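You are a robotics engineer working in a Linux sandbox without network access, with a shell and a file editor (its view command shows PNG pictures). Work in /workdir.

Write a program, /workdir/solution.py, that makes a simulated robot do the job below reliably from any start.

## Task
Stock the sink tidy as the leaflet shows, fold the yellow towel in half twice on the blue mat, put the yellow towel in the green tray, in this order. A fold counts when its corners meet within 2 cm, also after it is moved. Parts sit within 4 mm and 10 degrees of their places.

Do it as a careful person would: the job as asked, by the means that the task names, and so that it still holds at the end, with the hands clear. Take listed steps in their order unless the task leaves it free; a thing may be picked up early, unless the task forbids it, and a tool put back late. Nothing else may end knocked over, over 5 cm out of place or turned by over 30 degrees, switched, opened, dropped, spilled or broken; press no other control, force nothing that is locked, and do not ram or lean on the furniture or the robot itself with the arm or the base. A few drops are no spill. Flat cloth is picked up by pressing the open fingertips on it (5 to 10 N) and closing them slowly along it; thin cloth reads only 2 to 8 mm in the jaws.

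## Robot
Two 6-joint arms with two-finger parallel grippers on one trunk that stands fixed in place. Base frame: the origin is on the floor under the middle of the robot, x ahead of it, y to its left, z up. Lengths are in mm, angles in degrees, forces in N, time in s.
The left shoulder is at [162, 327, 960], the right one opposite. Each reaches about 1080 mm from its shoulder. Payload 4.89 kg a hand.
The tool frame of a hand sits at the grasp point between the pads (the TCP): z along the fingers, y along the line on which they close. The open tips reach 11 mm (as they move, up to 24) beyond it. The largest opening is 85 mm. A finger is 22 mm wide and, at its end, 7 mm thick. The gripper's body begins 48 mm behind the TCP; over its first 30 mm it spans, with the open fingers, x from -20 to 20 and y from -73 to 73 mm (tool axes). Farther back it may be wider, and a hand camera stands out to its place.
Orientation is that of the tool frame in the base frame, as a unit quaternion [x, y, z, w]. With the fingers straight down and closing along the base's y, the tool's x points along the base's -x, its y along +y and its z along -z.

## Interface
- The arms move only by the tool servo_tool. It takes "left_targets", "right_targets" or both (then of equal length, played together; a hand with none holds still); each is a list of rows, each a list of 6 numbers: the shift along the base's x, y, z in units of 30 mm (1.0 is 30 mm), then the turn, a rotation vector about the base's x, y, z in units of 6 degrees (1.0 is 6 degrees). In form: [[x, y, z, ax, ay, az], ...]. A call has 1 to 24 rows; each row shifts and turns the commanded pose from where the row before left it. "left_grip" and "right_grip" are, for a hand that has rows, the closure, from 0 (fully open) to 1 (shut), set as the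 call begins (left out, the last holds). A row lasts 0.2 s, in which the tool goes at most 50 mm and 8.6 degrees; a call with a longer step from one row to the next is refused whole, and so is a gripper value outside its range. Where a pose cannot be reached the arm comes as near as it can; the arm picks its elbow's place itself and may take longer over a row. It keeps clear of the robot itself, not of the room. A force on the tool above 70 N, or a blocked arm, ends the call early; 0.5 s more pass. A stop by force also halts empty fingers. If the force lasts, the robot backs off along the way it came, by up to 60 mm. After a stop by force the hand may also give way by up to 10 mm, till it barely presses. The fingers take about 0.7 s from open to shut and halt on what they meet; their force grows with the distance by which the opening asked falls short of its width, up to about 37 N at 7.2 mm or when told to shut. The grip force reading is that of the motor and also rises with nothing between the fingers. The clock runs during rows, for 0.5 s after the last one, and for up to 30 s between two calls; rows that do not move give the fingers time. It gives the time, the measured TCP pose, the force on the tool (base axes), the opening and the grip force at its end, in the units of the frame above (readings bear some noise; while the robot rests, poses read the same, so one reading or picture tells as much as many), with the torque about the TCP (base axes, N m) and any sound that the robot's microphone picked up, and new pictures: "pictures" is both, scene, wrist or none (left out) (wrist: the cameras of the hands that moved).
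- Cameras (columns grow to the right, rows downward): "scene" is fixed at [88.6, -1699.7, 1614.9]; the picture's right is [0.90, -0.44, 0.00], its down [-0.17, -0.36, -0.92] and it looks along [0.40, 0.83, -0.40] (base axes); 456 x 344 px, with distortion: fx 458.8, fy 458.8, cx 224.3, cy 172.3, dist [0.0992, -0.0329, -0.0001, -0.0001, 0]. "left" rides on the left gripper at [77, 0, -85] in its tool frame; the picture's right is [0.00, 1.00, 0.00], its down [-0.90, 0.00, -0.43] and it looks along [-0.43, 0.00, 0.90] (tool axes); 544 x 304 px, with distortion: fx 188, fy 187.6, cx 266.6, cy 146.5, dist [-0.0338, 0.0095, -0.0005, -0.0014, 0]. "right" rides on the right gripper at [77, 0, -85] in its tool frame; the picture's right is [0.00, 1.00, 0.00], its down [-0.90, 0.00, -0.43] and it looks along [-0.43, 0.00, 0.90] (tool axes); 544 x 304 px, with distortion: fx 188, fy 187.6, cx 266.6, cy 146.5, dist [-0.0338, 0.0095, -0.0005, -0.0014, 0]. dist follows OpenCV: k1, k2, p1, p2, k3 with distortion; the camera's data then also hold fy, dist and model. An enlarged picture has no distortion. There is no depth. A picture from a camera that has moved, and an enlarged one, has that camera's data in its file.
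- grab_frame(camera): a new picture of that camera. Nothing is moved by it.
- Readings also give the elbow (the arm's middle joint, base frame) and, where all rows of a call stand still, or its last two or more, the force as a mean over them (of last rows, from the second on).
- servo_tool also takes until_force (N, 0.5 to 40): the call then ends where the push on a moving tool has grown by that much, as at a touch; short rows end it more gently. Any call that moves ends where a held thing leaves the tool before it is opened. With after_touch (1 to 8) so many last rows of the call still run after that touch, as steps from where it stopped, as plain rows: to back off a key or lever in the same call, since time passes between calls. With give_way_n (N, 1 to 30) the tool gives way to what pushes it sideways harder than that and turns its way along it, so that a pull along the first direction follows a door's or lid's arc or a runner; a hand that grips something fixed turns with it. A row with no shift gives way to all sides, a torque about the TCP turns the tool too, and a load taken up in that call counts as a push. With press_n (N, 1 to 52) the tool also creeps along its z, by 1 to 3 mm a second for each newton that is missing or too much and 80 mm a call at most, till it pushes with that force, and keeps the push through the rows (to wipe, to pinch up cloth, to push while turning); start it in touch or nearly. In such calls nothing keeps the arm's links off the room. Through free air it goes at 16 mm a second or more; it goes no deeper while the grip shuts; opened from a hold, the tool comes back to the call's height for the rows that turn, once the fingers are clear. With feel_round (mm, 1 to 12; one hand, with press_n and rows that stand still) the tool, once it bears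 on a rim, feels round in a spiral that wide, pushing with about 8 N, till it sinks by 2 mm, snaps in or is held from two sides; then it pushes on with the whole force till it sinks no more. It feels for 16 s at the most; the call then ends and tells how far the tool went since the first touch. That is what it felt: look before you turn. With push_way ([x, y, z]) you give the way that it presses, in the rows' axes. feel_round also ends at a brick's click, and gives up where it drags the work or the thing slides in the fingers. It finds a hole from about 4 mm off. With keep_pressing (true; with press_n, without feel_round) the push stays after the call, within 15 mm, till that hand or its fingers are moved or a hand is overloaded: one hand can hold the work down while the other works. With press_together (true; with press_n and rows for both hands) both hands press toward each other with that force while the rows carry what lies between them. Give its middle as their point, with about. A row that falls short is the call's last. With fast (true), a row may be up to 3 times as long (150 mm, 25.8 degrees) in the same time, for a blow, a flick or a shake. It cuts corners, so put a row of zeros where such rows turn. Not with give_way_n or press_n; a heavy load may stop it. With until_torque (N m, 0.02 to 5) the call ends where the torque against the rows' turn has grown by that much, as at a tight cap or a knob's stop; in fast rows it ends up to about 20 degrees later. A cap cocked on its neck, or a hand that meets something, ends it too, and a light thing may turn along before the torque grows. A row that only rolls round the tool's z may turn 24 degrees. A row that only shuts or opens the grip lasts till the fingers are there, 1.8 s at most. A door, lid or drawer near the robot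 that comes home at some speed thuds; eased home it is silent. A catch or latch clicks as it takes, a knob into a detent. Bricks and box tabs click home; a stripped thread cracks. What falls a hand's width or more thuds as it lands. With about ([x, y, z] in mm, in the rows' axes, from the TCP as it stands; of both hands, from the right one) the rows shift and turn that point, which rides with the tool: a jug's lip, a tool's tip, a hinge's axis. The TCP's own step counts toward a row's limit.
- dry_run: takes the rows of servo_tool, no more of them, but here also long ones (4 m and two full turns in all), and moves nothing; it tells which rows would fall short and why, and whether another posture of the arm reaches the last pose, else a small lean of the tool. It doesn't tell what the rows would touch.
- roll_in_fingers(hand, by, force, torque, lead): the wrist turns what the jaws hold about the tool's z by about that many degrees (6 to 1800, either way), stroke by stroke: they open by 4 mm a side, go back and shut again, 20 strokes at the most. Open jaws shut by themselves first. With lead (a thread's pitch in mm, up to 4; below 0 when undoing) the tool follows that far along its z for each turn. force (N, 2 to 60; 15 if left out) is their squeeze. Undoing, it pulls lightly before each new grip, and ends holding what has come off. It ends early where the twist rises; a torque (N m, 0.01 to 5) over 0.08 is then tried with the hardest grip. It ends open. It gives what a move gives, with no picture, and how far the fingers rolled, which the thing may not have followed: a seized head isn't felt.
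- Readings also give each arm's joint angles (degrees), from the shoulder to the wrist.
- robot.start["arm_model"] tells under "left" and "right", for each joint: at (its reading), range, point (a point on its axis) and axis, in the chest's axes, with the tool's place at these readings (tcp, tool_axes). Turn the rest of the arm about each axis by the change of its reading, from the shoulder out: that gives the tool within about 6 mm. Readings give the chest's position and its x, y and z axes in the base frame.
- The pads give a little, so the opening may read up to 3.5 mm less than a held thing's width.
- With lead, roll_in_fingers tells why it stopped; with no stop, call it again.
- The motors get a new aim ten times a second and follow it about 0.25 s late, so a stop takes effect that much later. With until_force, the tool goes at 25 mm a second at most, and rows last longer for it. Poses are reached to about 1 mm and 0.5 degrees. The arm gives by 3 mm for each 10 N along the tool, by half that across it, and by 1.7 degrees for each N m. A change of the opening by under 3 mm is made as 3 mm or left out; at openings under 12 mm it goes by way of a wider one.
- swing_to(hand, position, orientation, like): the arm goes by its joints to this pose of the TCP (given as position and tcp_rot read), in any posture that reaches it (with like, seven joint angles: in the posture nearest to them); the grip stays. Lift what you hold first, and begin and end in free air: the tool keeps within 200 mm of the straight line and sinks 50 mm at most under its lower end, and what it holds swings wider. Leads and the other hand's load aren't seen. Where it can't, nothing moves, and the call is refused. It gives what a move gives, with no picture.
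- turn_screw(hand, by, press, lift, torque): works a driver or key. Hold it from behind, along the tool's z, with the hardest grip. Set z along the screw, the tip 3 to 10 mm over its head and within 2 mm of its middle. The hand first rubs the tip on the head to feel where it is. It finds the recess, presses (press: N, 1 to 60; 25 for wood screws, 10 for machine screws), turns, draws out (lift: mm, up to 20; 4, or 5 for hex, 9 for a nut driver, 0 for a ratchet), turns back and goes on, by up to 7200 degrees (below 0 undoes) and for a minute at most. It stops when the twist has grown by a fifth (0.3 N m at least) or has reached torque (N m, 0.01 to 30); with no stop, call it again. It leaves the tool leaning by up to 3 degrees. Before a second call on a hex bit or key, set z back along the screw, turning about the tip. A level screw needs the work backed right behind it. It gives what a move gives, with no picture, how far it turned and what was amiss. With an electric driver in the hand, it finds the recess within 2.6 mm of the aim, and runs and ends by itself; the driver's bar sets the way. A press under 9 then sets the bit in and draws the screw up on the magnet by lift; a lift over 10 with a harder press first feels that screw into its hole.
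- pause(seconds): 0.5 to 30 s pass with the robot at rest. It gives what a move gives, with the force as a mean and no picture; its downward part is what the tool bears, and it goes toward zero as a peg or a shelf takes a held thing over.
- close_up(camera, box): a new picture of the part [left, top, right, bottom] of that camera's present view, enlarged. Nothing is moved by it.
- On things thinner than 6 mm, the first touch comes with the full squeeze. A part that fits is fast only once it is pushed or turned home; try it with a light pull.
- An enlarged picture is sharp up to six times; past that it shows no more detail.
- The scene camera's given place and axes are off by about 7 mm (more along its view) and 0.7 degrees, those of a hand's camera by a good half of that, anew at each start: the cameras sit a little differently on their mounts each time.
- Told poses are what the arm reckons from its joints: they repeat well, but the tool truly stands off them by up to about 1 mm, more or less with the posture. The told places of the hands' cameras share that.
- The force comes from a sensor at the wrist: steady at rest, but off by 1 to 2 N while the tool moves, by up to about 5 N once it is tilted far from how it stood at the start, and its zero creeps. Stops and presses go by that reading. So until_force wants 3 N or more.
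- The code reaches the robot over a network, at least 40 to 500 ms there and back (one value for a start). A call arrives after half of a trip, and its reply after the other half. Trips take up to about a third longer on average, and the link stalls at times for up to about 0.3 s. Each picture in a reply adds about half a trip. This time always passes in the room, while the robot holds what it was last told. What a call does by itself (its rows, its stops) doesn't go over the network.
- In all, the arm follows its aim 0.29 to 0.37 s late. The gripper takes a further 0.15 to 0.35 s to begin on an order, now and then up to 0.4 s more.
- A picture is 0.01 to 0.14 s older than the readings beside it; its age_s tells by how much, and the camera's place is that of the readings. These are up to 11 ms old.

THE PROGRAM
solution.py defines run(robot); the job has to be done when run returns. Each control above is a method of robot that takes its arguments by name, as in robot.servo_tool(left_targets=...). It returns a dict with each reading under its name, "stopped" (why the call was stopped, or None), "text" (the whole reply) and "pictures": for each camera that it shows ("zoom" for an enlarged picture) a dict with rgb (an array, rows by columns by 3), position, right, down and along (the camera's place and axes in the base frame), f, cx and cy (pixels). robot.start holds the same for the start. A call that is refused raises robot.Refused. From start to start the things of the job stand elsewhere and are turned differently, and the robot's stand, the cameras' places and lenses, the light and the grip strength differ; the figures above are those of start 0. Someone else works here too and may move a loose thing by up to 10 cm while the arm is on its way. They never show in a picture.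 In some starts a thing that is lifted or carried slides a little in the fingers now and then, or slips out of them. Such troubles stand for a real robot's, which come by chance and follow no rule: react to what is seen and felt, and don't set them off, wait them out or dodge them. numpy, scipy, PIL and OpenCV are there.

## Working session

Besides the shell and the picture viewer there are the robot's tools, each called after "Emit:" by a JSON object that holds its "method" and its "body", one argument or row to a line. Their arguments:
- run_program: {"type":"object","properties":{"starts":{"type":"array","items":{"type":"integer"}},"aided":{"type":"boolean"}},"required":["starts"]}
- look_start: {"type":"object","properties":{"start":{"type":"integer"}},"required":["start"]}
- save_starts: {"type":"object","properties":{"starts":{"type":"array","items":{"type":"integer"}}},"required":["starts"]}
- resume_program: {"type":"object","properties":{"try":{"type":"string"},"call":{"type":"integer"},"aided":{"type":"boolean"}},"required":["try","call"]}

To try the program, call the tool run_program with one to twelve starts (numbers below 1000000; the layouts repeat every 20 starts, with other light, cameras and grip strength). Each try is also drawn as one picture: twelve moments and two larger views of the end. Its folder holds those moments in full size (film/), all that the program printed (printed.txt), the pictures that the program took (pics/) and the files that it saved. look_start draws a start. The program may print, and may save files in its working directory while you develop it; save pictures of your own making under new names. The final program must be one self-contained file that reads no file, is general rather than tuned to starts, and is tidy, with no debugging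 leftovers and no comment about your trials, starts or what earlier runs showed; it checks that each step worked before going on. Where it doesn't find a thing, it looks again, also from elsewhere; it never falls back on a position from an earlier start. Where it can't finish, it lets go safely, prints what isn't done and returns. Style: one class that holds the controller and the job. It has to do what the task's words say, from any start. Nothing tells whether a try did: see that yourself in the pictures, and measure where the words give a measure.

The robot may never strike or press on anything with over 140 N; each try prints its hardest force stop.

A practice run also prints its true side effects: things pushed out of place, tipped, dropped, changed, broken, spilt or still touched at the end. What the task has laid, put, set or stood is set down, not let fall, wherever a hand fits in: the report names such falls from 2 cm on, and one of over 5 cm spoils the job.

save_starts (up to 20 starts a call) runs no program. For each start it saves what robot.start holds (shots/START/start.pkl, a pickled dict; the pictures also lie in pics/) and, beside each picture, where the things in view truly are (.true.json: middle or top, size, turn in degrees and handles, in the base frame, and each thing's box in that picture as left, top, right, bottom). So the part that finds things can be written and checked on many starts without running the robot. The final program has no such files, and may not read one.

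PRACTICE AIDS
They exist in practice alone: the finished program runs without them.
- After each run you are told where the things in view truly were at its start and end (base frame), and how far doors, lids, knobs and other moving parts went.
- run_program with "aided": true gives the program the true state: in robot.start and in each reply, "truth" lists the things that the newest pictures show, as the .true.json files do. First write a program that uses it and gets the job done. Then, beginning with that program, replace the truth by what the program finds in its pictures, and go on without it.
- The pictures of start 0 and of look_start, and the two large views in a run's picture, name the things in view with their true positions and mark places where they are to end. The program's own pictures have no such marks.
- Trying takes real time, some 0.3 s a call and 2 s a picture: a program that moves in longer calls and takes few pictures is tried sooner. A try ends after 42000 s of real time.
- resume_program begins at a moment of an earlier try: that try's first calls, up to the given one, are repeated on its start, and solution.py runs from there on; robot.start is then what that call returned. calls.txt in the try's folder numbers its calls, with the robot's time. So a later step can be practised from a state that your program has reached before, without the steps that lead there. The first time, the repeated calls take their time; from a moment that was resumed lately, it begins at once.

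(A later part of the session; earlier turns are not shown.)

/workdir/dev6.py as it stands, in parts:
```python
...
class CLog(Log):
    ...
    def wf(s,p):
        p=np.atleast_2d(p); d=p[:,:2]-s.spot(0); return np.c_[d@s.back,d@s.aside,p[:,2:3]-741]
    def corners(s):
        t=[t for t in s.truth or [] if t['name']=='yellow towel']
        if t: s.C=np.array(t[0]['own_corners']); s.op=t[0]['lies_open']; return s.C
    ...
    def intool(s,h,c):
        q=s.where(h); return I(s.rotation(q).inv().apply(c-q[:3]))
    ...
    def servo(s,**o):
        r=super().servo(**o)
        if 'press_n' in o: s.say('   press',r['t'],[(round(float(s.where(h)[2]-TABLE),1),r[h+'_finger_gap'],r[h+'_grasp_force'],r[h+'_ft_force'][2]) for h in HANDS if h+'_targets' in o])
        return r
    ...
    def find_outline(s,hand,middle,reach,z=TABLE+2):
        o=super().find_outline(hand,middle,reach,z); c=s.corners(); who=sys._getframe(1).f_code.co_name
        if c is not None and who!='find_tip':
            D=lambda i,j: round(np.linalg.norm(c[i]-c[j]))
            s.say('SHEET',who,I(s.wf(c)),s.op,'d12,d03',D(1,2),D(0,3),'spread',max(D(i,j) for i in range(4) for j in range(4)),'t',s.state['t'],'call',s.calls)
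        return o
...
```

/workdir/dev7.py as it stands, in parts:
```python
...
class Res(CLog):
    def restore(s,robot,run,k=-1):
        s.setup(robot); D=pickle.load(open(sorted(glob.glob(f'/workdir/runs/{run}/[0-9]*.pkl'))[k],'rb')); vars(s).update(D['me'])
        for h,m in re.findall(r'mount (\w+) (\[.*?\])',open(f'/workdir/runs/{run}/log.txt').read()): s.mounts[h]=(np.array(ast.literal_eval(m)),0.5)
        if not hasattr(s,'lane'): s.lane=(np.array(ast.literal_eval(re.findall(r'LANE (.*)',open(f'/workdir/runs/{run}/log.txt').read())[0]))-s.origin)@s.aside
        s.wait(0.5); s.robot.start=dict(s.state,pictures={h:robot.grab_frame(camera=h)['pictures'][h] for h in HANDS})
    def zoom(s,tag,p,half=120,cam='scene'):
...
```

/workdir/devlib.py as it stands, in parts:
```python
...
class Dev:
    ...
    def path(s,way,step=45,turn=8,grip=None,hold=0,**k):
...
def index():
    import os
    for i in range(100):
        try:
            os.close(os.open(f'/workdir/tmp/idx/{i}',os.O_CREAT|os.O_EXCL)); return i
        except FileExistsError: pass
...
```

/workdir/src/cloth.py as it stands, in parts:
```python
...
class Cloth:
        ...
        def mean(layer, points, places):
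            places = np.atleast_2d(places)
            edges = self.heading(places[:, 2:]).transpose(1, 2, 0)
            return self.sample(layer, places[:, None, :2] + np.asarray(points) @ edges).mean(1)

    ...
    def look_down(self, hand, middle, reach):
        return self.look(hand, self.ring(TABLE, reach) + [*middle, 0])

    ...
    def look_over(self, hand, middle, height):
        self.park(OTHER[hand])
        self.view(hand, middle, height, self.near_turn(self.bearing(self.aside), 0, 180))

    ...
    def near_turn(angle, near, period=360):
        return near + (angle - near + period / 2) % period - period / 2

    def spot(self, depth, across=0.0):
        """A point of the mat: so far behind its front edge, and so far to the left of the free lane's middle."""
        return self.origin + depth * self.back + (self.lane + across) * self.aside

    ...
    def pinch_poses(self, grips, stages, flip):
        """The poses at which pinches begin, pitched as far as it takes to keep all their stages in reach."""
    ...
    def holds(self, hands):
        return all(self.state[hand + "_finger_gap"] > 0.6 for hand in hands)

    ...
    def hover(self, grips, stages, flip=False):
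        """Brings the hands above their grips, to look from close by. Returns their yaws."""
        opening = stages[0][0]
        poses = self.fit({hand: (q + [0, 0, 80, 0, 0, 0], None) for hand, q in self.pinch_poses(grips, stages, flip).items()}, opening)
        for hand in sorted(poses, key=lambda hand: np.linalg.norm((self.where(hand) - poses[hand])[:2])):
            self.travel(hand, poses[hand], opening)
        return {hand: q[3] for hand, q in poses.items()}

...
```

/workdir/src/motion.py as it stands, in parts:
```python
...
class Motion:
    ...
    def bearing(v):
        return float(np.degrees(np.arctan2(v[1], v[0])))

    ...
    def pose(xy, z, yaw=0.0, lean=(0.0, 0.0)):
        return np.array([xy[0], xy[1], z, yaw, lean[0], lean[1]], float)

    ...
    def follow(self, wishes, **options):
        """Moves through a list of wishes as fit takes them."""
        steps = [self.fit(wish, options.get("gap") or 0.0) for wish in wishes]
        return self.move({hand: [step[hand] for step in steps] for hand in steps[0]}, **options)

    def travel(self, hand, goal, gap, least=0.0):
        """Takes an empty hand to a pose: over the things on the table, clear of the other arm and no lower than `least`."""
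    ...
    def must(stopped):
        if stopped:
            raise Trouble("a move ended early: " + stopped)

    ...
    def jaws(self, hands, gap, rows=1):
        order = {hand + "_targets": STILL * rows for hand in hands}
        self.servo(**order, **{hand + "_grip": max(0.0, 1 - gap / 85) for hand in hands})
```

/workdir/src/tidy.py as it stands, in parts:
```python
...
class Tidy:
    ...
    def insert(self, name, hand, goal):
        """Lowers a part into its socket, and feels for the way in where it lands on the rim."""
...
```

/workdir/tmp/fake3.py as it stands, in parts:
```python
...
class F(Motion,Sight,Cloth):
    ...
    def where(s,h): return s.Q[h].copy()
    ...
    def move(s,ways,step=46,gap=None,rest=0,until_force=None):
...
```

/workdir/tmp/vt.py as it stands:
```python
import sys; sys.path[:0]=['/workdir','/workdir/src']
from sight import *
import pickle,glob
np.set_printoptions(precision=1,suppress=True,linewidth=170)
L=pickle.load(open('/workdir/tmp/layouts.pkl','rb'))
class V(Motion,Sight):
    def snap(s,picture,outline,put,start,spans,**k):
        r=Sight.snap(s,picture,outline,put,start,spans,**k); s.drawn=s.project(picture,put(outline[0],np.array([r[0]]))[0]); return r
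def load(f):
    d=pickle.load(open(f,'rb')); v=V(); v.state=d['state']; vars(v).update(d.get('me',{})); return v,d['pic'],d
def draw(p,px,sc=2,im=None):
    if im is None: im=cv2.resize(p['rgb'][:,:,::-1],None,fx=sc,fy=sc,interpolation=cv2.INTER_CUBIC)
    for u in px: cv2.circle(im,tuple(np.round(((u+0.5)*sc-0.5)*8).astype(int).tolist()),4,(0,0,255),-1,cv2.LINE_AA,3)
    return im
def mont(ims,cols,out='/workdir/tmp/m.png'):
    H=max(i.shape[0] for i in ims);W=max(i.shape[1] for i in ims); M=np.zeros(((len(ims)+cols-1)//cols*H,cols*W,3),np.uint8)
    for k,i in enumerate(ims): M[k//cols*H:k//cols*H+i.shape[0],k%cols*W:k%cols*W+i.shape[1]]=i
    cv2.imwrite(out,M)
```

View /workdir/tmp/m1.png

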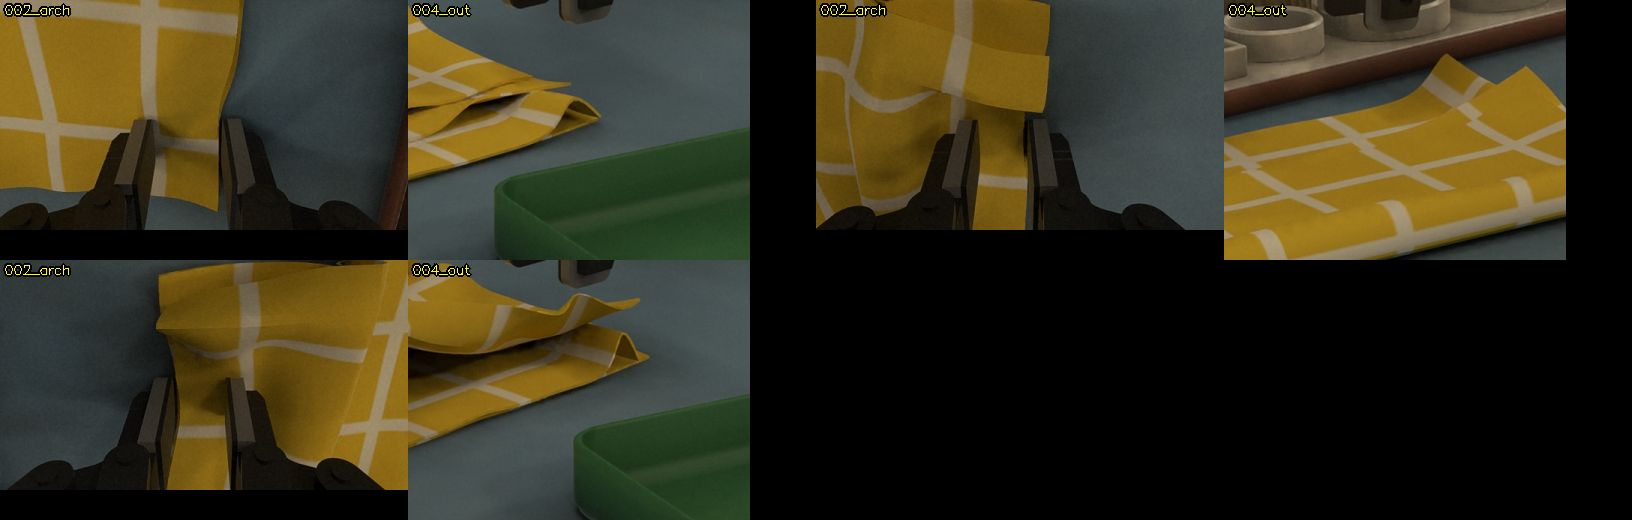

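```bash
cd /workdir
cat > solution.py <<'E'
import sys; sys.path.insert(0,'/workdir')
from dev7 import *
class Job(Res,Motion,Sight,Tidy,Cloth):
    def pinch(self, grips, gaps, thick, force, aim, lead):
        tilt=lambda gap,t: np.degrees(np.arcsin(t/(gap+7)))
        poses = self.pinch_poses(grips, ((gaps[0],tilt(gaps[0],thick)),(0,6)), False)
        for hand in sorted(poses, key=lambda hand: np.linalg.norm((self.where(hand) - poses[hand])[:2])):
            self.travel(hand, poses[hand] + [0, 0, 50, 0, 0, 0], gaps[0], TABLE + 80)
        self.must(self.move({hand: [q + [0, 0, 16, 0, 0, 0]] for hand, q in poses.items()}, step=18, rest=2))
        rd=lambda h:np.r_[self.state[h+'_ft_force'],self.state[h+'_wrist_torque']]; free={h:rd(h) for h in grips}
        self.must(self.move({hand: [q + [0, 0, 6, 0, 0, 0], q] for hand, q in poses.items()}, step=18))
        def share(h):
            d=rd(h)-free[h]; u=grips[h][1]
            return (1000*d[3:5]@[u[1],-u[0]]-23*d[:2]@u)/max(d[2],3)/(self.state[h+'_finger_gap']/2+3.5)
        def stroke(gap,shift,rolls,rest=2):
            count=max(1,int(abs(shift)/2.5)); order={}
            for h,(_,(x,y),_) in grips.items():
                row=np.r_[np.array([x,y,0])*(shift-TIP*np.radians(rolls[h]))/30,np.array([y,-x,0])*rolls[h]/6]/count
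                order.update({h+'_targets':[row.tolist()]*count+STILL*rest,h+'_grip':1-gap/85})
            self.servo(press_n=force,**order)
            print(' ',self.state['t'],gap,[R1([self.where(h)[2]-TABLE,self.where(h)[4:]@grips[h][1],self.state[h+'_finger_gap'],(rd(h)-free[h])[:2]@grips[h][1],(rd(h)-free[h])[2],share(h)]) for h in grips])
        stroke(gaps[0],0,{h:tilt(gaps[0],thick)-self.where(h)[4:]@grips[h][1] for h in grips},3)
        for k in range(4):
            err={h:np.clip(share(h),-1,1)-aim for h in grips}
            if max(map(abs,err.values()))<0.35 and min((rd(h)-free[h])[2] for h in grips)>0.6*force: break
            stroke(gaps[0],0,{h:0.5*e*(1+(abs(share(h))>.9)/2) for h,e in err.items()})
        for before,gap in zip(gaps,gaps[1:]):
            t={h:np.sin(np.radians(self.where(h)[4:]@grips[h][1]))*(before+7) for h in grips}
            stroke(gap,(before-gap)/2+lead*(gap==gaps[-1]),{h:tilt(gap,t[h])-tilt(before,t[h])+0.5*(np.clip(share(h),-1,1)-aim) for h in grips})
            self.zoom('arch',self.where('left')[:3],40,'left')
        stroke(0,0,{h:2 for h in grips},1)
        self.move({hand: [self.where(hand) + [0, 0, 4, 0, 0, 0]] for hand in grips}, gap=0, rest=2)
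        return self.holds(grips)
V=[dict(side=1,gaps=(40,28,16),at=45),dict(side=-1,gaps=(48,36,26,16),at=45),dict(side=1,gaps=(40,28,16),at=14),dict(side=-1,gaps=(48,36,26,16),at=14)]
def run(robot):
    s=Job(); s.restore(robot,'035_start198',22); v=dict(roll=0,h=13,wipe=30,open=28,short=0,force=10,aim=.2,lead=5,thick=2.1); v.update(V[index()%len(V)]); print(v)
    way=v['side']*s.aside; st=((v['gaps'][0],2.5),(0,6))
    rim=s.find_outline('right',s.spot(160),240); c=s.corners(); lo,hi,tlo,thi=(3,0,2,1) if v['side']>0 else (2,1,3,0)
    N={'left':c[lo,:2]@s.back-v['at']-6,'right':s.spot(52+26)@s.back}; out={h:(rim[np.abs(rim@s.back-N[h])<14]@way).max() for h in HANDS}
    P={h:way*(out[h]+5)+s.back*N[h] for h in HANDS}
    g=lambda y:{h:(P[h],-way,s.near_turn(s.bearing(way)+90,y[h],180)) for h in HANDS}
    y=s.hover(g({'left':0,'right':0}),st,flip=True); s.pinch(g(y),v['gaps'],v['thick'],v['force'],v['aim'],v['lead']); t0=s.state['t']
    now={h:s.where(h) for h in HANDS}; out=np.mean(list(out.values())); inset=out-np.mean([q[:2]@way for q in now.values()]); far=(c[tlo,:2]+c[thi,:2])@way/2; R=(out-far)/2-inset
    print('inset',round(inset),'gaps',[s.state[h+'_finger_gap'] for h in HANDS])
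    def at(a,z,roll): return {h:(s.pose(q[:2]-way*(R+a),TABLE+z,q[3],way*roll+s.back*(q[4:]@s.back)),None) for h,q in now.items()}
    E=R-v['short']
    s.follow([at(-.8*R,.42*R,0)],step=20); s.look_down('left',P['left'],90); c=s.corners(); print('lift',I(s.wf(c)),[s.intool('left',c[i]) for i in (lo,hi)])
    s.follow([at(-.35*R,.75*R,0),at(.15*R,.8*R,v['roll']/3),at(.7*R,.5*R,v['roll']*.8),at(E-8,v['h']+14,v['roll']),at(E,v['h'],v['roll'])],step=24,rest=1)
    s.zoom('down',s.where('left')[:3],70); s.jaws(HANDS,v['open'],rows=1); print('held',round(s.state['t']-t0,1))
    s.follow([at(E+v['wipe'],v['h'],v['roll']),at(E+v['wipe']+10,50,v['roll']/2)],step=14)
    s.zoom('out',np.r_[s.where('left')[:2],750],70)
    s.look_over('right',s.spot(150),200); s.find_outline('right',s.spot(150),170); c=s.corners(); print('END',I(s.wf(c)),s.op)
E
rm tmp/idx/*; cat > tmp/rv.sh <<'E'
#!/bin/bash
# montage of a resume run's zooms + last ortho
cd /workdir/tmp; F=""
for r in "$@"; do d=$(ls -d ../runs/${r}_start*); s=${d##*start}; python3 wm.py $r $s 'run:-1' 1 170 1.0 150 0; cp m.png o$r.png; F="$F $(ls $d/[0-9]*.png) o$r.png"; done
python3 - $F <<'P'
import sys,cv2,numpy as np
T=[]
for f in sys.argv[1:]:
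    im=cv2.imread(f); h=230; im=cv2.resize(im,(int(im.shape[1]*h/im.shape[0]),h),interpolation=cv2.INTER_AREA)
    if im.shape[1]>310: a=(im.shape[1]-310)//2; im=im[:,a:a+310].copy()
    cv2.putText(im,f.split('/')[-1][:-4],(3,12),0,.4,(0,255,255),1); T.append((f,im))
rows=[[]]
for f,im in T:
    rows[-1].append(im)
    if f.startswith('o'): rows.append([])
rows=[np.hstack(r) for r in rows if r]; W=max(r.shape[1] for r in rows)
cv2.imwrite('m.png',np.vstack([np.pad(r,((0,0),(0,W-r.shape[1]),(0,0))) for r in rows]))
P
E
chmod +x tmp/rv.sh
```

```text
(no output)
```

Emit:
{"method": "resume_program", "body": {
  "try": "035_start198",
  "call": 79,
  "aided": true
}}

```text
start 198: the program ran to its end; ended at 187 s after 31 calls; force stops 0; side effects: none; picture: runs/043_start198/film.png
truly, at the start (base frame, mm): white sink tidy middle [431.0, -6.0, 762.0], turned 3.0 degrees; small dish soap bottle middle [332.0, 116.0, 808.0], turned 3.0 degrees; wooden palm brush middle [336.0, 38.0, 775.0], turned -177.0 degrees; black sink stopper middle [340.0, -36.0, 760.0], turned -177.0 degrees; blue scouring block middle [343.0, -97.0, 765.0], turned 3.0 degrees; pink soap bar middle [346.0, -152.0, 764.0], turned 3.0 degrees; yellow towel middle [728.0, -13.0, 760.0], its own corners [[655.0, -66.0, 743.0], [645.0, 98.0, 742.0], [733.0, 63.0, 767.0], [812.0, -109.0, 741.0]], 25% lying open; blue mat top [715.0, 10.0, 740.0], turned 0.0 degrees; linen tray top [1025.0, 1.0, 744.0], turned -13.0 degrees; sink tidy leaflet middle [453.0, 357.0, 873.0], turned -3.0 degrees; small brown tray middle [381.0, -9.0, 746.0], turned 3.0 degrees; pizza box leaflet middle [920.0, 368.0, 873.0], turned 0.0 degrees
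truly, at the end (base frame, mm): white sink tidy middle [431.0, -6.0, 762.0], turned 3.0 degrees; small dish soap bottle middle [332.0, 116.0, 808.0], turned 3.0 degrees; wooden palm brush middle [336.0, 38.0, 775.0], turned -177.0 degrees; black sink stopper middle [340.0, -36.0, 760.0], turned -177.0 degrees; blue scouring block middle [343.0, -97.0, 765.0], turned 3.0 degrees; pink soap bar middle [346.0, -152.0, 764.0], turned 3.0 degrees; yellow towel middle [728.0, -77.0, 746.0], its own corners [[818.0, 8.0, 761.0], [813.0, 17.0, 743.0], [810.0, 24.0, 741.0], [599.0, -95.0, 754.0]], 31% lying open; blue mat top [715.0, 10.0, 740.0], turned 0.0 degrees; linen tray top [1025.0, 1.0, 744.0], turned -13.0 degrees; sink tidy leaflet middle [453.0, 357.0, 873.0], turned -3.0 degrees; small brown tray middle [381.0, -9.0, 746.0], turned 3.0 degrees; green tray middle [1025.0, 1.0, 754.0], turned -13.0 degrees
{'roll': 0, 'h': 13, 'wipe': 30, 'open': 28, 'short': 0, 'force': 10, 'aim': 0.2, 'lead': 5, 'thick': 2.1, 'side': 1, 'gaps': (40, 28, 16), 'at': 45}
  155.5 40 [[-0.5, 2.4, 40.4, -2.4, 11.5, -0.3], [2.1, 2.6, 40.8, -1.7, 10.4, -0.8]]
  156.9 40 [[-0.5, 2.4, 40.4, -2.3, 9.1, 0.0], [2.1, 2.2, 40.8, -1.9, 10.3, -0.3]]
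  158.3 40 [[-0.5, 2.4, 40.4, -2.1, 9.2, -0.2], [2.1, 2.2, 40.8, -1.9, 10.4, -0.3]]
  159.7 40 [[-0.6, 2.1, 40.4, -2.4, 11.4, 0.3], [2.1, 2.1, 40.4, 0.0, 9.9, 0.4]]
  161.3 28 [[0.3, 2.8, 28.4, -3.6, 11.0, 0.3], [3.1, 2.7, 28.8, -2.3, 10.2, 0.0]]
arch [[238, 137, 3], [241, -152, 3], [250, -149, 0], [248, 139, 9]] 161.3 14
  163.4 16 [[1.3, 4.3, 16.0, -3.1, 10.9, 0.7], [3.8, 3.2, 16.8, -6.5, 11.5, -0.7]]
arch [[234, 134, 18], [241, -153, 3], [250, -150, 0], [235, 123, 11]] 163.4 16
  165.5 0 [[1.6, 6.7, 4.4, 0.2, 10.5, 3.1], [4.2, 5.6, 12.4, -5.8, 11.3, -0.6]]
inset 33 gaps [4.0, 2.4]
lift [[246, 81, 68], [246, -148, 3], [255, -145, 0], [242, 137, 13]] [[43, -47, 34], [46, 8, -22]]
down [[244, -121, 29], [248, -150, 3], [255, -148, 0], [134, 61, 12]] 173.7 23
held 8.6
out [[239, -156, 20], [248, -151, 2], [255, -148, 0], [135, 63, 13]] 178.4 26
END [[239, -156, 20], [248, -151, 2], [255, -148, 0], [135, 63, 13]] 0.31
```

Emit:
{"method": "resume_program", "body": {
  "try": "035_start198",
  "call": 79,
  "aided": true
}}

```text
start 198: the program ran to its end; ended at 182 s after 30 calls; force stops 0; side effects: none; picture: runs/044_start198/film.png
truly, at the start (base frame, mm): white sink tidy middle [431.0, -6.0, 762.0], turned 3.0 degrees; small dish soap bottle middle [332.0, 116.0, 808.0], turned 3.0 degrees; wooden palm brush middle [336.0, 38.0, 775.0], turned -177.0 degrees; black sink stopper middle [340.0, -36.0, 760.0], turned -177.0 degrees; blue scouring block middle [343.0, -97.0, 765.0], turned 3.0 degrees; pink soap bar middle [346.0, -152.0, 764.0], turned 3.0 degrees; yellow towel middle [728.0, -13.0, 760.0], its own corners [[655.0, -66.0, 743.0], [645.0, 98.0, 742.0], [733.0, 63.0, 767.0], [812.0, -109.0, 741.0]], 25% lying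 open; blue mat top [715.0, 10.0, 740.0], turned 0.0 degrees; linen tray top [1025.0, 1.0, 744.0], turned -13.0 degrees; sink tidy leaflet middle [453.0, 357.0, 873.0], turned -3.0 degrees; small brown tray middle [381.0, -9.0, 746.0], turned 3.0 degrees; pizza box leaflet middle [920.0, 368.0, 873.0], turned 0.0 degrees
truly, at the end (base frame, mm): white sink tidy middle [431.0, -6.0, 762.0], turned 3.0 degrees; small dish soap bottle middle [332.0, 116.0, 808.0], turned 3.0 degrees; wooden palm brush middle [336.0, 38.0, 775.0], turned -177.0 degrees; black sink stopper middle [340.0, -36.0, 760.0], turned -177.0 degrees; blue scouring block middle [343.0, -97.0, 765.0], turned 3.0 degrees; pink soap bar middle [346.0, -152.0, 764.0], turned 3.0 degrees; yellow towel middle [589.0, -72.0, 746.0], its own corners [[525.0, 28.0, 742.0], [513.0, 16.0, 763.0], [524.0, 16.0, 757.0], [523.0, 19.0, 741.0]], 26% lying open; blue mat top [715.0, 10.0, 740.0], turned 0.0 degrees; linen tray top [1025.0, 1.0, 744.0], turned -13.0 degrees; sink tidy leaflet middle [453.0, 357.0, 873.0], turned -3.0 degrees; small brown tray middle [381.0, -9.0, 746.0], turned 3.0 degrees; green tray middle [1025.0, 1.0, 754.0], turned -13.0 degrees
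{'roll': 0, 'h': 13, 'wipe': 30, 'open': 28, 'short': 0, 'force': 10, 'aim': 0.2, 'lead': 5, 'thick': 2.1, 'side': -1, 'gaps': (48, 36, 26, 16), 'at': 45}
  155.9 48 [[-1.7, 2.0, 48.4, -0.0, 10.3, -0.0], [-1.9, 1.5, 48.8, 0.6, 9.3, 0.1]]
  157.5 36 [[0.1, 2.5, 34.8, -3.7, 8.9, 0.4], [-0.3, 1.7, 36.4, -4.3, 8.4, -0.1]]
arch [[238, 137, 4], [240, -151, 2], [250, -151, 0], [247, 138, 10]] 157.5 11
  159.3 26 [[0.9, 3.1, 25.2, -2.5, 9.1, 0.6], [0.8, 2.2, 24.8, -1.8, 11.0, 1.4]]
arch [[239, 135, 4], [236, -150, 3], [246, -153, 0], [248, 136, 9]] 159.3 13
  161.4 16 [[1.4, 4.8, 15.2, -2.3, 9.3, 0.7], [1.1, 3.4, 15.2, -3.4, 8.2, 0.2]]
arch [[235, 134, 3], [227, -147, 16], [229, -144, 15], [244, 135, 9]] 161.4 15
  163.5 0 [[1.5, 6.9, 4.8, 0.2, 11.7, 2.1], [1.2, 5.7, 6.4, 0.5, 11.3, 0.2]]
inset 39 gaps [4.8, 6.4]
lift [[235, 134, 3], [227, -117, 63], [228, -114, 58], [244, 136, 9]] [[29, 20, -18], [28, 23, -23]]
down [[251, 137, 4], [228, 76, 35], [228, 78, 31], [247, 138, 4]] 169.9 22
held 7.0
out [[257, 137, 1], [245, 149, 22], [245, 138, 16], [248, 139, 0]] 174.0 25
END [[257, 137, 1], [245, 149, 22], [245, 138, 16], [248, 139, 0]] 0.26
```

```bash
cd /workdir; tmp/rv.sh 043 044
```

```text
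(no output)
```

View /workdir/tmp/m.png

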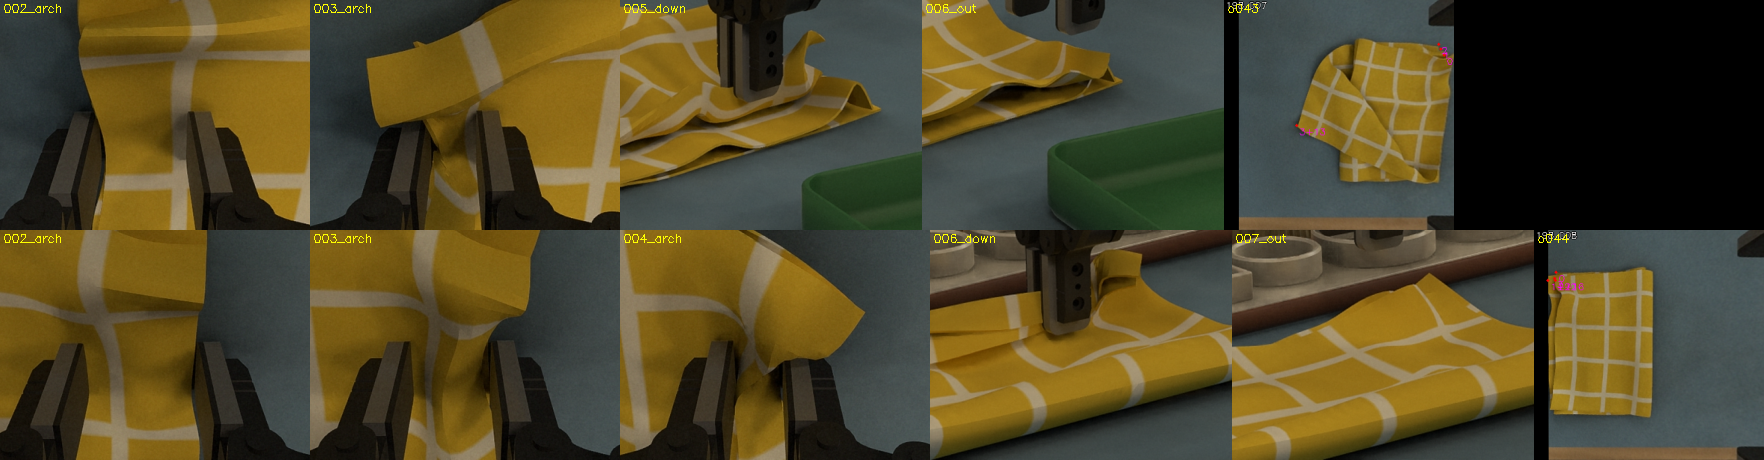

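```bash
cd /workdir; cp solution.py tmp/exp_classic2.py; cp src/cloth.py tmp/cloth_R2.py
cat tmp/fake3.py; cat tmp/ed.py; sed -n 1,140p src/sight.py; cat runs/035_start198/log.txt | grep -v '^  mv\|press' | cut -c1-220 | head -60
```

```text
# kinematic check of the cloth pipeline
import sys; sys.path[:0]=['/workdir','/workdir/src']
from cloth import *
import pickle
LAY=pickle.load(open('/workdir/tmp/layouts.pkl','rb'))
I=lambda a: np.round(a).astype(int).tolist()
class F(Motion,Sight,Cloth):
    def __init__(s,n,var=0):
        L=s.L=LAY[n]; s.var=var; short=n in(3,6,18); t=L['white sink tidy']; c=np.array(t['centre'][:2]); side=-s.heading(t['yaw']); g=L['linen tray']
        s.C=np.array(L['yellow towel']['own_corners'])
        s.back=np.array([0,1.]) if short else np.array([1.,0]); s.aside=np.array([-s.back[1],s.back[0]]); s.origin=np.array([715,-230.]) if short else np.array([620,L['yellow towel']['centre'][1]+13])
        s.blocks={'brown tray':(c+side*50,t['yaw'],(190,330),752),'tidy':(c,t['yaw'],(64,282),790),'brush':(c+s.heading(t['yaw']+90)*46,t['yaw'],(47,47),812),'bottle':(c+s.heading(t['yaw']+90)*110,t['yaw'],(46,46),880),'green tray':(np.array(g['top'][:2]),g['yaw']+90,(272,207),768)}
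        for k,(d,h) in enumerate(((425,60),(450,120),(480,190),(510,270))): s.blocks[k]=(s.origin+s.back*(d+150),s.bearing(s.back),(300,1200),TABLE+h)
        s.Q={h:s.pose((430,470*SIDE[h]),1090) for h in HANDS}; s.state={h+k:v for h in HANDS for k,v in (('_finger_gap',2),('_grasp_force',30),('_ft_force',[0,0,0]))}; s.bad=[]; s.t=0; s.nc=0; s.no=0; s.all=[]
    def where(s,h): return s.Q[h].copy()
    def servo(s,**k):
        s.t+=0.8+0.2*max(len(v) for v in k.values() if isinstance(v,list))
        for h in HANDS:
            if h+'_targets' in k:
                r=np.sum(k[h+'_targets'],0); s.Q[h]=s.Q[h]+[*(r[:3]*30+TIP*np.radians(6)*np.array([-r[4],r[3],0])),0,-r[4]*6,r[3]*6]
                s.state[h+'_ft_force']=[0,0,6*('press_n' in k)]
        return {'stopped':None}
    def move(s,ways,step=46,gap=None,rest=0,until_force=None):
        if until_force: ways={h:[s.Q[h]+(w[0]-s.Q[h])*.55] for h,w in ways.items()}
        P=s.spread(ways,step); n=len(next(iter(P.values()))); g=gap if gap is not None else 30; s.t+=0.2*(n+rest)+0.6
        w=[(h[0],I([x.min() for x in s.room(h,P[h],g)])) for h in P]; ap=s.apart(*[P[h] if h in P else np.repeat(s.where(h)[None],n,0) for h in HANDS],g).min()
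        f=sys._getframe(1); who=[]
        while f.f_code.co_name!='fold_towel': who.append(f.f_code.co_name); f=f.f_back
        why=[]
        for h in P:
            B,R,_=s.arm(h,P[h],g); keep=s.blocks
            for k in keep:
                s.blocks={k:keep[k]}; d=(s.distance(B[:,:-10])-R[:-10]).min(0)
                if d.min()<3: why.append((h[0],k,int(d.argmin())))
            s.blocks=keep
        rec=('/'.join(who[::-1][-3:]),{h[0]:I(ways[h][-1]) for h in ways},[x[1] for x in w],round(ap),why); s.all.append(rec)
        if min(min(x[1]) for x in w)<3 or ap<5: s.bad.append(rec)
        for h in ways: s.Q[h]=np.array(ways[h][-1]); s.state[h+'_ft_force']=[0,0,0]
    def look(s,*a,**k): return None
    def calibrate(s,h): pass
    variant=(STACK,True,4)
    def look_down(s,*a): return None
    def find_corners(s,p,m,half):
        b=s.bearing(s.back); return [(1.7,np.r_[s.C[1,:2],b+161,b+249])]
    def tips_of(s,*a): return [(s.C[0,:2],s.bearing(s.back)+4,60)] if s.var==0 else []
    def find_outline(s,hand,m,reach,z=0):
        s.no+=1; lo,hi,r,l=[(0,1,0,1),(0,DEPTH+15,-145,145),(45,241,-145,145),(45,241,-70,77),(0,1,0,1)][s.no-1]
        return np.array([s.spot(a,b) for a in (lo,hi) for b in (r,l)])
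    def find_tip(s,hand,near,way,reach=40,chord=22):
        if chord==30: return s.tips_of()[0]
        d,a,f=[(110,-80,60),(160,-90,95),(70,-50,20),(150,-55,130)][s.var]
        return (s.spot(d,a),s.bearing(s.back)+f,90) if reach in(82,25) else (near,0,90)
    def find_tray(s,hand): s.look_over(hand,s.blocks['green tray'][0],280)
if __name__=='__main__':
  for a in sys.argv[1:]:
    n,var=map(int,(a+':0').split(':')[:2]); d=F(n,var); d.fold_towel()
    strip=np.array([[*d.spot(x,y),0] for x in range(0,301,25) for y in (-145,145)])
    if d.bad or len(sys.argv)<4: print(a,'lane',I(d.spot(140)),'free',round(d.distance(strip).min()),'t',round(d.t),d.plan_carry()[:2])
    for b in (d.all if a.endswith(':v') else d.bad): print('    ',*b)
import re
class Ed:
    def __init__(e,f): e.f=f; e.s=open(f).read()
    def rep(e,a,b,n=1):
        assert e.s.count(a)==n,(e.s.count(a),a); e.s=e.s.replace(a,b); return e
    def method(e,name,new):
        m=re.search(r'    def '+name+r'\(.*?(?=\n    (?:def |@static)|\Z)',e.s,re.S); e.s=e.s[:m.start()]+new.strip('\n')+'\n'+e.s[m.end():]; return e
    def save(e): open(e.f,'w').write(e.s)
import cv2
from motion import *

# Colours as the hand cameras show them; several for one name cover shade and glare.
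COLOURS = {
    "mat": [(105, 122, 130), (110, 140, 165), (62, 72, 72), (200, 220, 232)],
    "brown": [(108, 63, 43), (48, 27, 19), (165, 100, 72), (130, 92, 80)],
    "white": [(165, 146, 122), (95, 85, 72), (235, 228, 212), (190, 184, 175)],
    "wood": [(180, 128, 74), (120, 82, 46), (240, 190, 125)],
    "yellow": [(185, 145, 28), (110, 82, 10), (250, 222, 75)],
    "green": [(58, 115, 52), (28, 52, 18), (100, 150, 95)],
    "moss": [(56, 79, 59), (32, 46, 35), (100, 125, 100)],
    "blue": [(50, 75, 115), (28, 36, 55)],
    "pink": [(240, 150, 128), (165, 92, 78), (254, 195, 172), (225, 180, 168)],
    "black": [(34, 30, 28), (58, 56, 56)],
}
# The parts in the leaflet's order: colours, the ratio of width to length if it is a block, the profile
# (height, radius or half length), the height of the fingertips and the width in the grip, and its socket's
# place along the tidy and rim height.
PARTS = {
    "bottle": (("green", "white"), None, [(2, 22), (38, 22), (68, 22), (86, 22), (104, 11), (120, 11), (120, 3), (128, 3)], 62, 44, 109.6, 37),
    "brush": (("wood",), None, [(0, 24.5), (22, 24.5), (23.5, 26), (30, 25), (33, 11), (43, 13), (49, 16.5), (61, 16)], 19, 49, 46.3, 21),
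    "stopper": (("black",), None, [(1, 15.5), (10, 18), (10, 7), (32, 7)], 18, 14, -12.1, 21),
    "block": (("moss", "blue"), 2 / 3, [(0, 24), (41, 24)], 14.5, 48, -64.0, 22),
    "soap": (("pink",), 1 / 2, [(2, 23.5), (38, 23.5)], 19, 48, -115.0, 22),
}
FOOT = TABLE + 4
SEAT = FOOT + 7


class Sight:
    @staticmethod
    def project(picture, points):
        """The pixels at which a picture shows points."""
        seen = (np.asarray(points, float) - picture["position"]) @ np.c_[picture["right"], picture["down"], picture["along"]]
        depth = np.maximum(seen[..., 2], 1.0)
        x, y = seen[..., 0] / depth, seen[..., 1] / depth
        if picture.get("dist") is not None:
            k1, k2, p1, p2, k3 = picture["dist"]
            r2 = np.minimum(x * x + y * y, 4.0)
            gain = 1 + r2 * (k1 + r2 * (k2 + r2 * k3))
            x, y = x * gain + 2 * p1 * x * y + p2 * (r2 + 2 * x * x), y * gain + p1 * (r2 + 2 * y * y) + 2 * p2 * x * y
        return np.stack([picture["f"] * x + picture["cx"], picture.get("fy", picture["f"]) * y + picture["cy"]], -1)

    @staticmethod
    def sample(image, pixels, border=cv2.BORDER_CONSTANT):
        """An image's values at an array (rows, columns, 2) of pixels."""
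        return cv2.remap(image, np.clip(pixels, -9999, 9999).astype(np.float32), None, cv2.INTER_LINEAR, borderMode=border)

    @staticmethod
    def lines(*strokes, pitch=2.0):
        """Points along strokes (lists of corners), and the stroke's direction at each."""
        points, ways = [], []
        for stroke in strokes:
            stroke = np.asarray(stroke, float)
            for a, b in zip(stroke, stroke[1:]):
                length = max(np.linalg.norm(b - a), 1e-6)
                count = max(1, round(length / pitch))
                points += list(a + np.outer((np.arange(count) + 0.5) / count, b - a))
                ways += [(b - a) / length] * count
        return np.array(points), np.array(ways)

    @staticmethod
    def placed(points, places):
        """A thing's own points in the base frame, for each of its places [x, y, yaw]."""
        places = np.atleast_2d(places)
        c, s = np.cos(np.radians(places[:, 2:3])), np.sin(np.radians(places[:, 2:3]))
        x, y, z = np.asarray(points, float).T
        return np.stack([places[:, :1] + c * x - s * y, places[:, 1:2] + s * x + c * y, 0 * c + z], -1)

    def contrast(self, picture, outline, put, tries, blur):
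        """How well an outline (points, directions) lies on a picture's edges, seen with a blur of so many mm.
        put(points, tries) places the points for each row of parameters."""
        points, ways = outline
        pixels = self.project(picture, put(points, tries))
        middle = tries[[len(tries) // 2]]
        along = self.project(picture, put(points + ways, middle))[0] - self.project(picture, put(points, middle))[0]
        lengths = np.maximum(np.linalg.norm(along, axis=1), 1e-6)
        reach = max(1.0, blur * np.median(lengths))
        normals = reach * along[:, ::-1] * [1, -1] / lengths[:, None]
        soft = cv2.GaussianBlur(np.log(picture["rgb"].astype(np.float32) + 12), (0, 0), max(0.8, reach / 2))
        a, b = (self.sample(soft, pixels + side * normals, cv2.BORDER_REPLICATE) for side in (1, -1))
        return ((np.sqrt(np.linalg.norm(a - b, axis=-1) + 0.03) - 0.33) * self.sample(picture["clear"], pixels)).mean(1)

    def snap(self, picture, outline, put, start, spans):
        """The parameters within about `spans` of `start` that lay an outline best on the edges, and its contrast."""
        steps = [np.linspace(-span, span, 7) if span else [0.0] for span in spans]
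        grid = np.stack(np.meshgrid(*steps), -1).reshape(-1, len(spans))
        best = np.array(start, float)
        for shrink in 0.5 ** np.arange(int(np.log2(spans[0] / 0.2)) + 1):
            tries = best + grid * shrink
            scores = self.contrast(picture, outline, put, tries, spans[0] * shrink / 4)
            best = tries[np.argmax(scores)]
        return best, scores.max()

    def calibrate(self, hand):
        """Finds how the camera sits off its given place by where it shows the pads of the open fingers."""
        rot, tcp = self.tool(hand)
        inner = self.state[hand + "_finger_gap"] / 2 + 0.2
        strokes = []
        for y, thick in ((inner, 6.15), (-inner, -6.15)):
            strokes += [[(-11.35, y, -22), (-11.35, y, 4)], [(-5, y, 10.8), (5, y, 10.8)],
                        [(11.35, y + thick, -22), (11.35, y + thick, 4)]]
            strokes += [[(10, y + 0.25 * thick, 8.15), (10, y + 0.85 * thick, 8.15)]] * 5
        outline = self.lines(*strokes, pitch=1.0)
        picture = self.look(hand, rot.apply([(15, 58, 20), (15, -58, 20), (0, 0, -45)]) + tcp, raw=True)

        def put(points, tries):
            seen = rot.apply(points) + tcp - picture["position"] - rot.apply(tries[:, :3])[:, None]
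            return picture["position"] + seen - np.radians(tries[:, 3, None, None]) * np.cross(picture["along"], seen)

        rough, _ = self.snap(picture, outline, put, np.zeros(4), (11, 11, 11, 0))
        fit = self.snap(picture, outline, put, rough, (2, 2, 2, 1))
        self.mounts[hand] = max(self.mounts[hand], fit, key=lambda mount: mount[1])

    def tool(self, hand):
        return Rot.from_quat(self.state[hand + "_tcp_rot"]), np.array(self.state[hand + "_position"])

    def look(self, hand, points=None, raw=False):
        """A picture of that hand's camera, enlarged to show the points, with the camera's true place."""
        rot, tcp = self.tool(hand)
        if points is None:
            picture = self.robot.grab_frame(camera=hand)["pictures"][hand]
        else:
            lens = self.robot.start["pictures"][hand]
            then = Rot.from_quat(self.robot.start[hand + "_tcp_rot"]) * rot.inv()
            pixels = self.project(lens, then.apply(np.asarray(points) - tcp) + self.robot.start[hand + "_position"])
            limit = lens["rgb"].shape[1::-1]
            low = np.clip(pixels.min(0) - 4, 0, np.subtract(limit, 30))
            high = np.clip(pixels.max(0) + 4, low + 30, limit)
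            picture = self.robot.close_up(camera=hand, box=[int(v) for v in (*low, *high)])["pictures"]["zoom"]
        mount = np.zeros(4) if raw else self.mounts[hand][0]
        roll = Rot.from_rotvec(np.multiply(picture["along"], mount[3]), degrees=True)
        picture = dict(picture, position=picture["position"] + rot.apply(mount[:3]), hand=hand,
                       right=roll.apply(picture["right"]), down=roll.apply(picture["down"]),
                       clear=np.ones(picture["rgb"].shape[:2], np.float32))
        half = self.state[hand + "_finger_gap"] / 2
        tip = TIP + 1 - 13 * (half / 42.5) ** 2
        finger = [(12, half - 1, half + 8, tip), (14, half - 1, half + 19, tip - 12), (22, half - 1, half + 45, -45)]
        for side, levels in () if raw else ((1, finger), (-1, finger), (1, [(25, -85, 85, -38), (25, -85, 85, -65)])):
 pic 001_calibratel call 3
   mount left [1.4, 4.6, -0.6, 0.5] 0.55 0.55
 pic 002_surveyl call 4
 pic 003_calibrater call 5
   mount right [-4.0, 3.5, 3.2, -0.2] 0.51 0.51
 pic 004_surveyr call 6
 pic 005_surveyl call 8
 pic 006_surveyr call 9
survey back [0. 1.] origin [721, -230] {'green tray': ([1030, -2], 77, [279, 212]), 'brown tray': ([380, -10], 93, [332, 194])} 
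LANE [662, -90]
 pic 007_calibratel call 12
   mount left [1.2, 4.7, -0.7, 0.5] 0.61 0.61
 pic 008_take_firstl call 13
CORN take_first [(1.73, 'c1', 2, 1, [-198, -109]), (0.2, 'c0', 22, 2, [-12, 80]), (0.16, 'c0', 5, 2, [-79, 8])] c2 [293, -71, 26]
 pic 009_take_firstl call 15
CORN take_first [(1.77, 'c1', 1, 1, [-198, -109]), (-0.61, 'c1', 81, 1, [-108, -20])] c2 [293, -71, 26]
PINCH (36, 2.5) {'l': ([317, -3, 5], [71, 12, 9], 2.8)} t 28.3 call 22
 pic 010_take_tipr call 27
TIP take_tip r ([118, -79], 70) [(2, [1, 2, 6])]
 pic 011_take_tipr call 29
TIP take_tip r ([118, -79], 69) [(2, [1, 2, 6])]
PINCH (36, 2.5) {'r': ([127, -58, 0], [69, -7, 3], 2.0)} t 54.5 call 35
   ! 65.8 stopped in row 19 (right hand): the force on the tool changed by as mu []
PEEK taut [[243, 3, 72], [230, -4, 325], [-139, -2, 337], [-135, -21, 87]] 0.13
TAUT 371 [(1, [-4, 0, 3]), (2, [-3, 0, -9])]
PEEK lay_down [[242, 138, 0], [233, -136, 8], [-128, -136, 20], [-73, 66, -115]] 0.83
HELD [('l', 1, [-3, 1, 3]), ('r', 2, [-3, 1, -9])] t 72.5 call 42
  jaws 32 [(31.6, 0.0), (32.0, 0.1)]
 pic 014_take_edger call 47
SHEET take_edge [[237, 138, 0], [253, -154, 0], [-29, -171, -130], [-13, 88, -141]] 0.68 d12,d03 311 292 spread 428 t 82.9 call 47
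 pic 015_take_edgel call 50
TIP take_edge l ([236, 137], -131) [(0, [1, 1, 0])]
 pic 016_take_edger call 51
TIP take_edge r ([252, -154], 139) [(1, [1, 0, 0])]
PINCH (36, 2.5) {'l': ([215, 123, 2], [3, 0, -8], 2.8), 'r': ([229, -142, 1], [3, 0, -8], 2.8)} t 99.9 call 58
PEEK fold_hang [[283, 146, 398], [282, -144, 401], [252, -154, 24], [267, 126, 17]] 0.12
HELD [('l', 0, [13, 1, 0]), ('r', 1, [-11, 1, -1])] t 105.3 call 61
 pic 018_foldl call 64
TIP fold l False [(3, [34, -14, 12])]
 pic 019_foldr call 65
TIP fold r ([245, -154], 129) [(2, [3, 0, 0])]
PEEK fold_hang [[282, 147, 396], [282, -145, 401], [263, -155, 22], [281, 125, 17]] 0.09
HELD [('l', 0, [13, 1, 0]), ('r', 1, [-11, 1, -1])] t 118.5 call 68
 pic 021_foldl call 71
TIP fold l ([254, 132], -151) [(3, [-6, 5, 12])]
 pic 022_foldr call 72
TIP fold r ([247, -149], 133) [(2, [2, 0, 0])]
PEEK fold_down [[231, 139, 11], [224, -152, 12], [250, -149, 0], [248, 137, 12]] 0.5
HELD [('l', 0, [13, 1, 0]), ('l', 3, [12, 18, -1]), ('r', 1, [-11, 1, -1]), ('r', 2, [-7, 27, 11])] t 129.7 call 74
  jaws 32 [(32.0, 0.1), (31.6, 0.0)]
 pic 024_take_edger call 79
SHEET take_edge [[240, 138, 3], [241, -152, 2], [250, -149, 0], [250, 139, 9]] 0.5 d12,d03 10 12 spread 291 t 139.4 call 79
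 pic 025_take_edgel call 82
TIP take_edge l ([249, -149], 138) [(1, [-8, -3, 2]), (2, [1, 0, 0])]
 pic 026_take_edger call 83
TIP take_edge r ([50, -152], 48) []
PINCH (36, 5.5) {'l': ([232, -128, 2], [91, -14, -4], 2.8), 'r': ([65, -136, 1], [46, -10, 10], 2.8)} t 158.6 call 90
PEEK fold_hang [[218, -115, 36], [228, -96, 295], [13, -121, 124], [58, -50, 9]] 0.11
HELD [('l', 1, [-18, -1, -1])] t 163.4 call 93
 pic 028_foldl call 95
```

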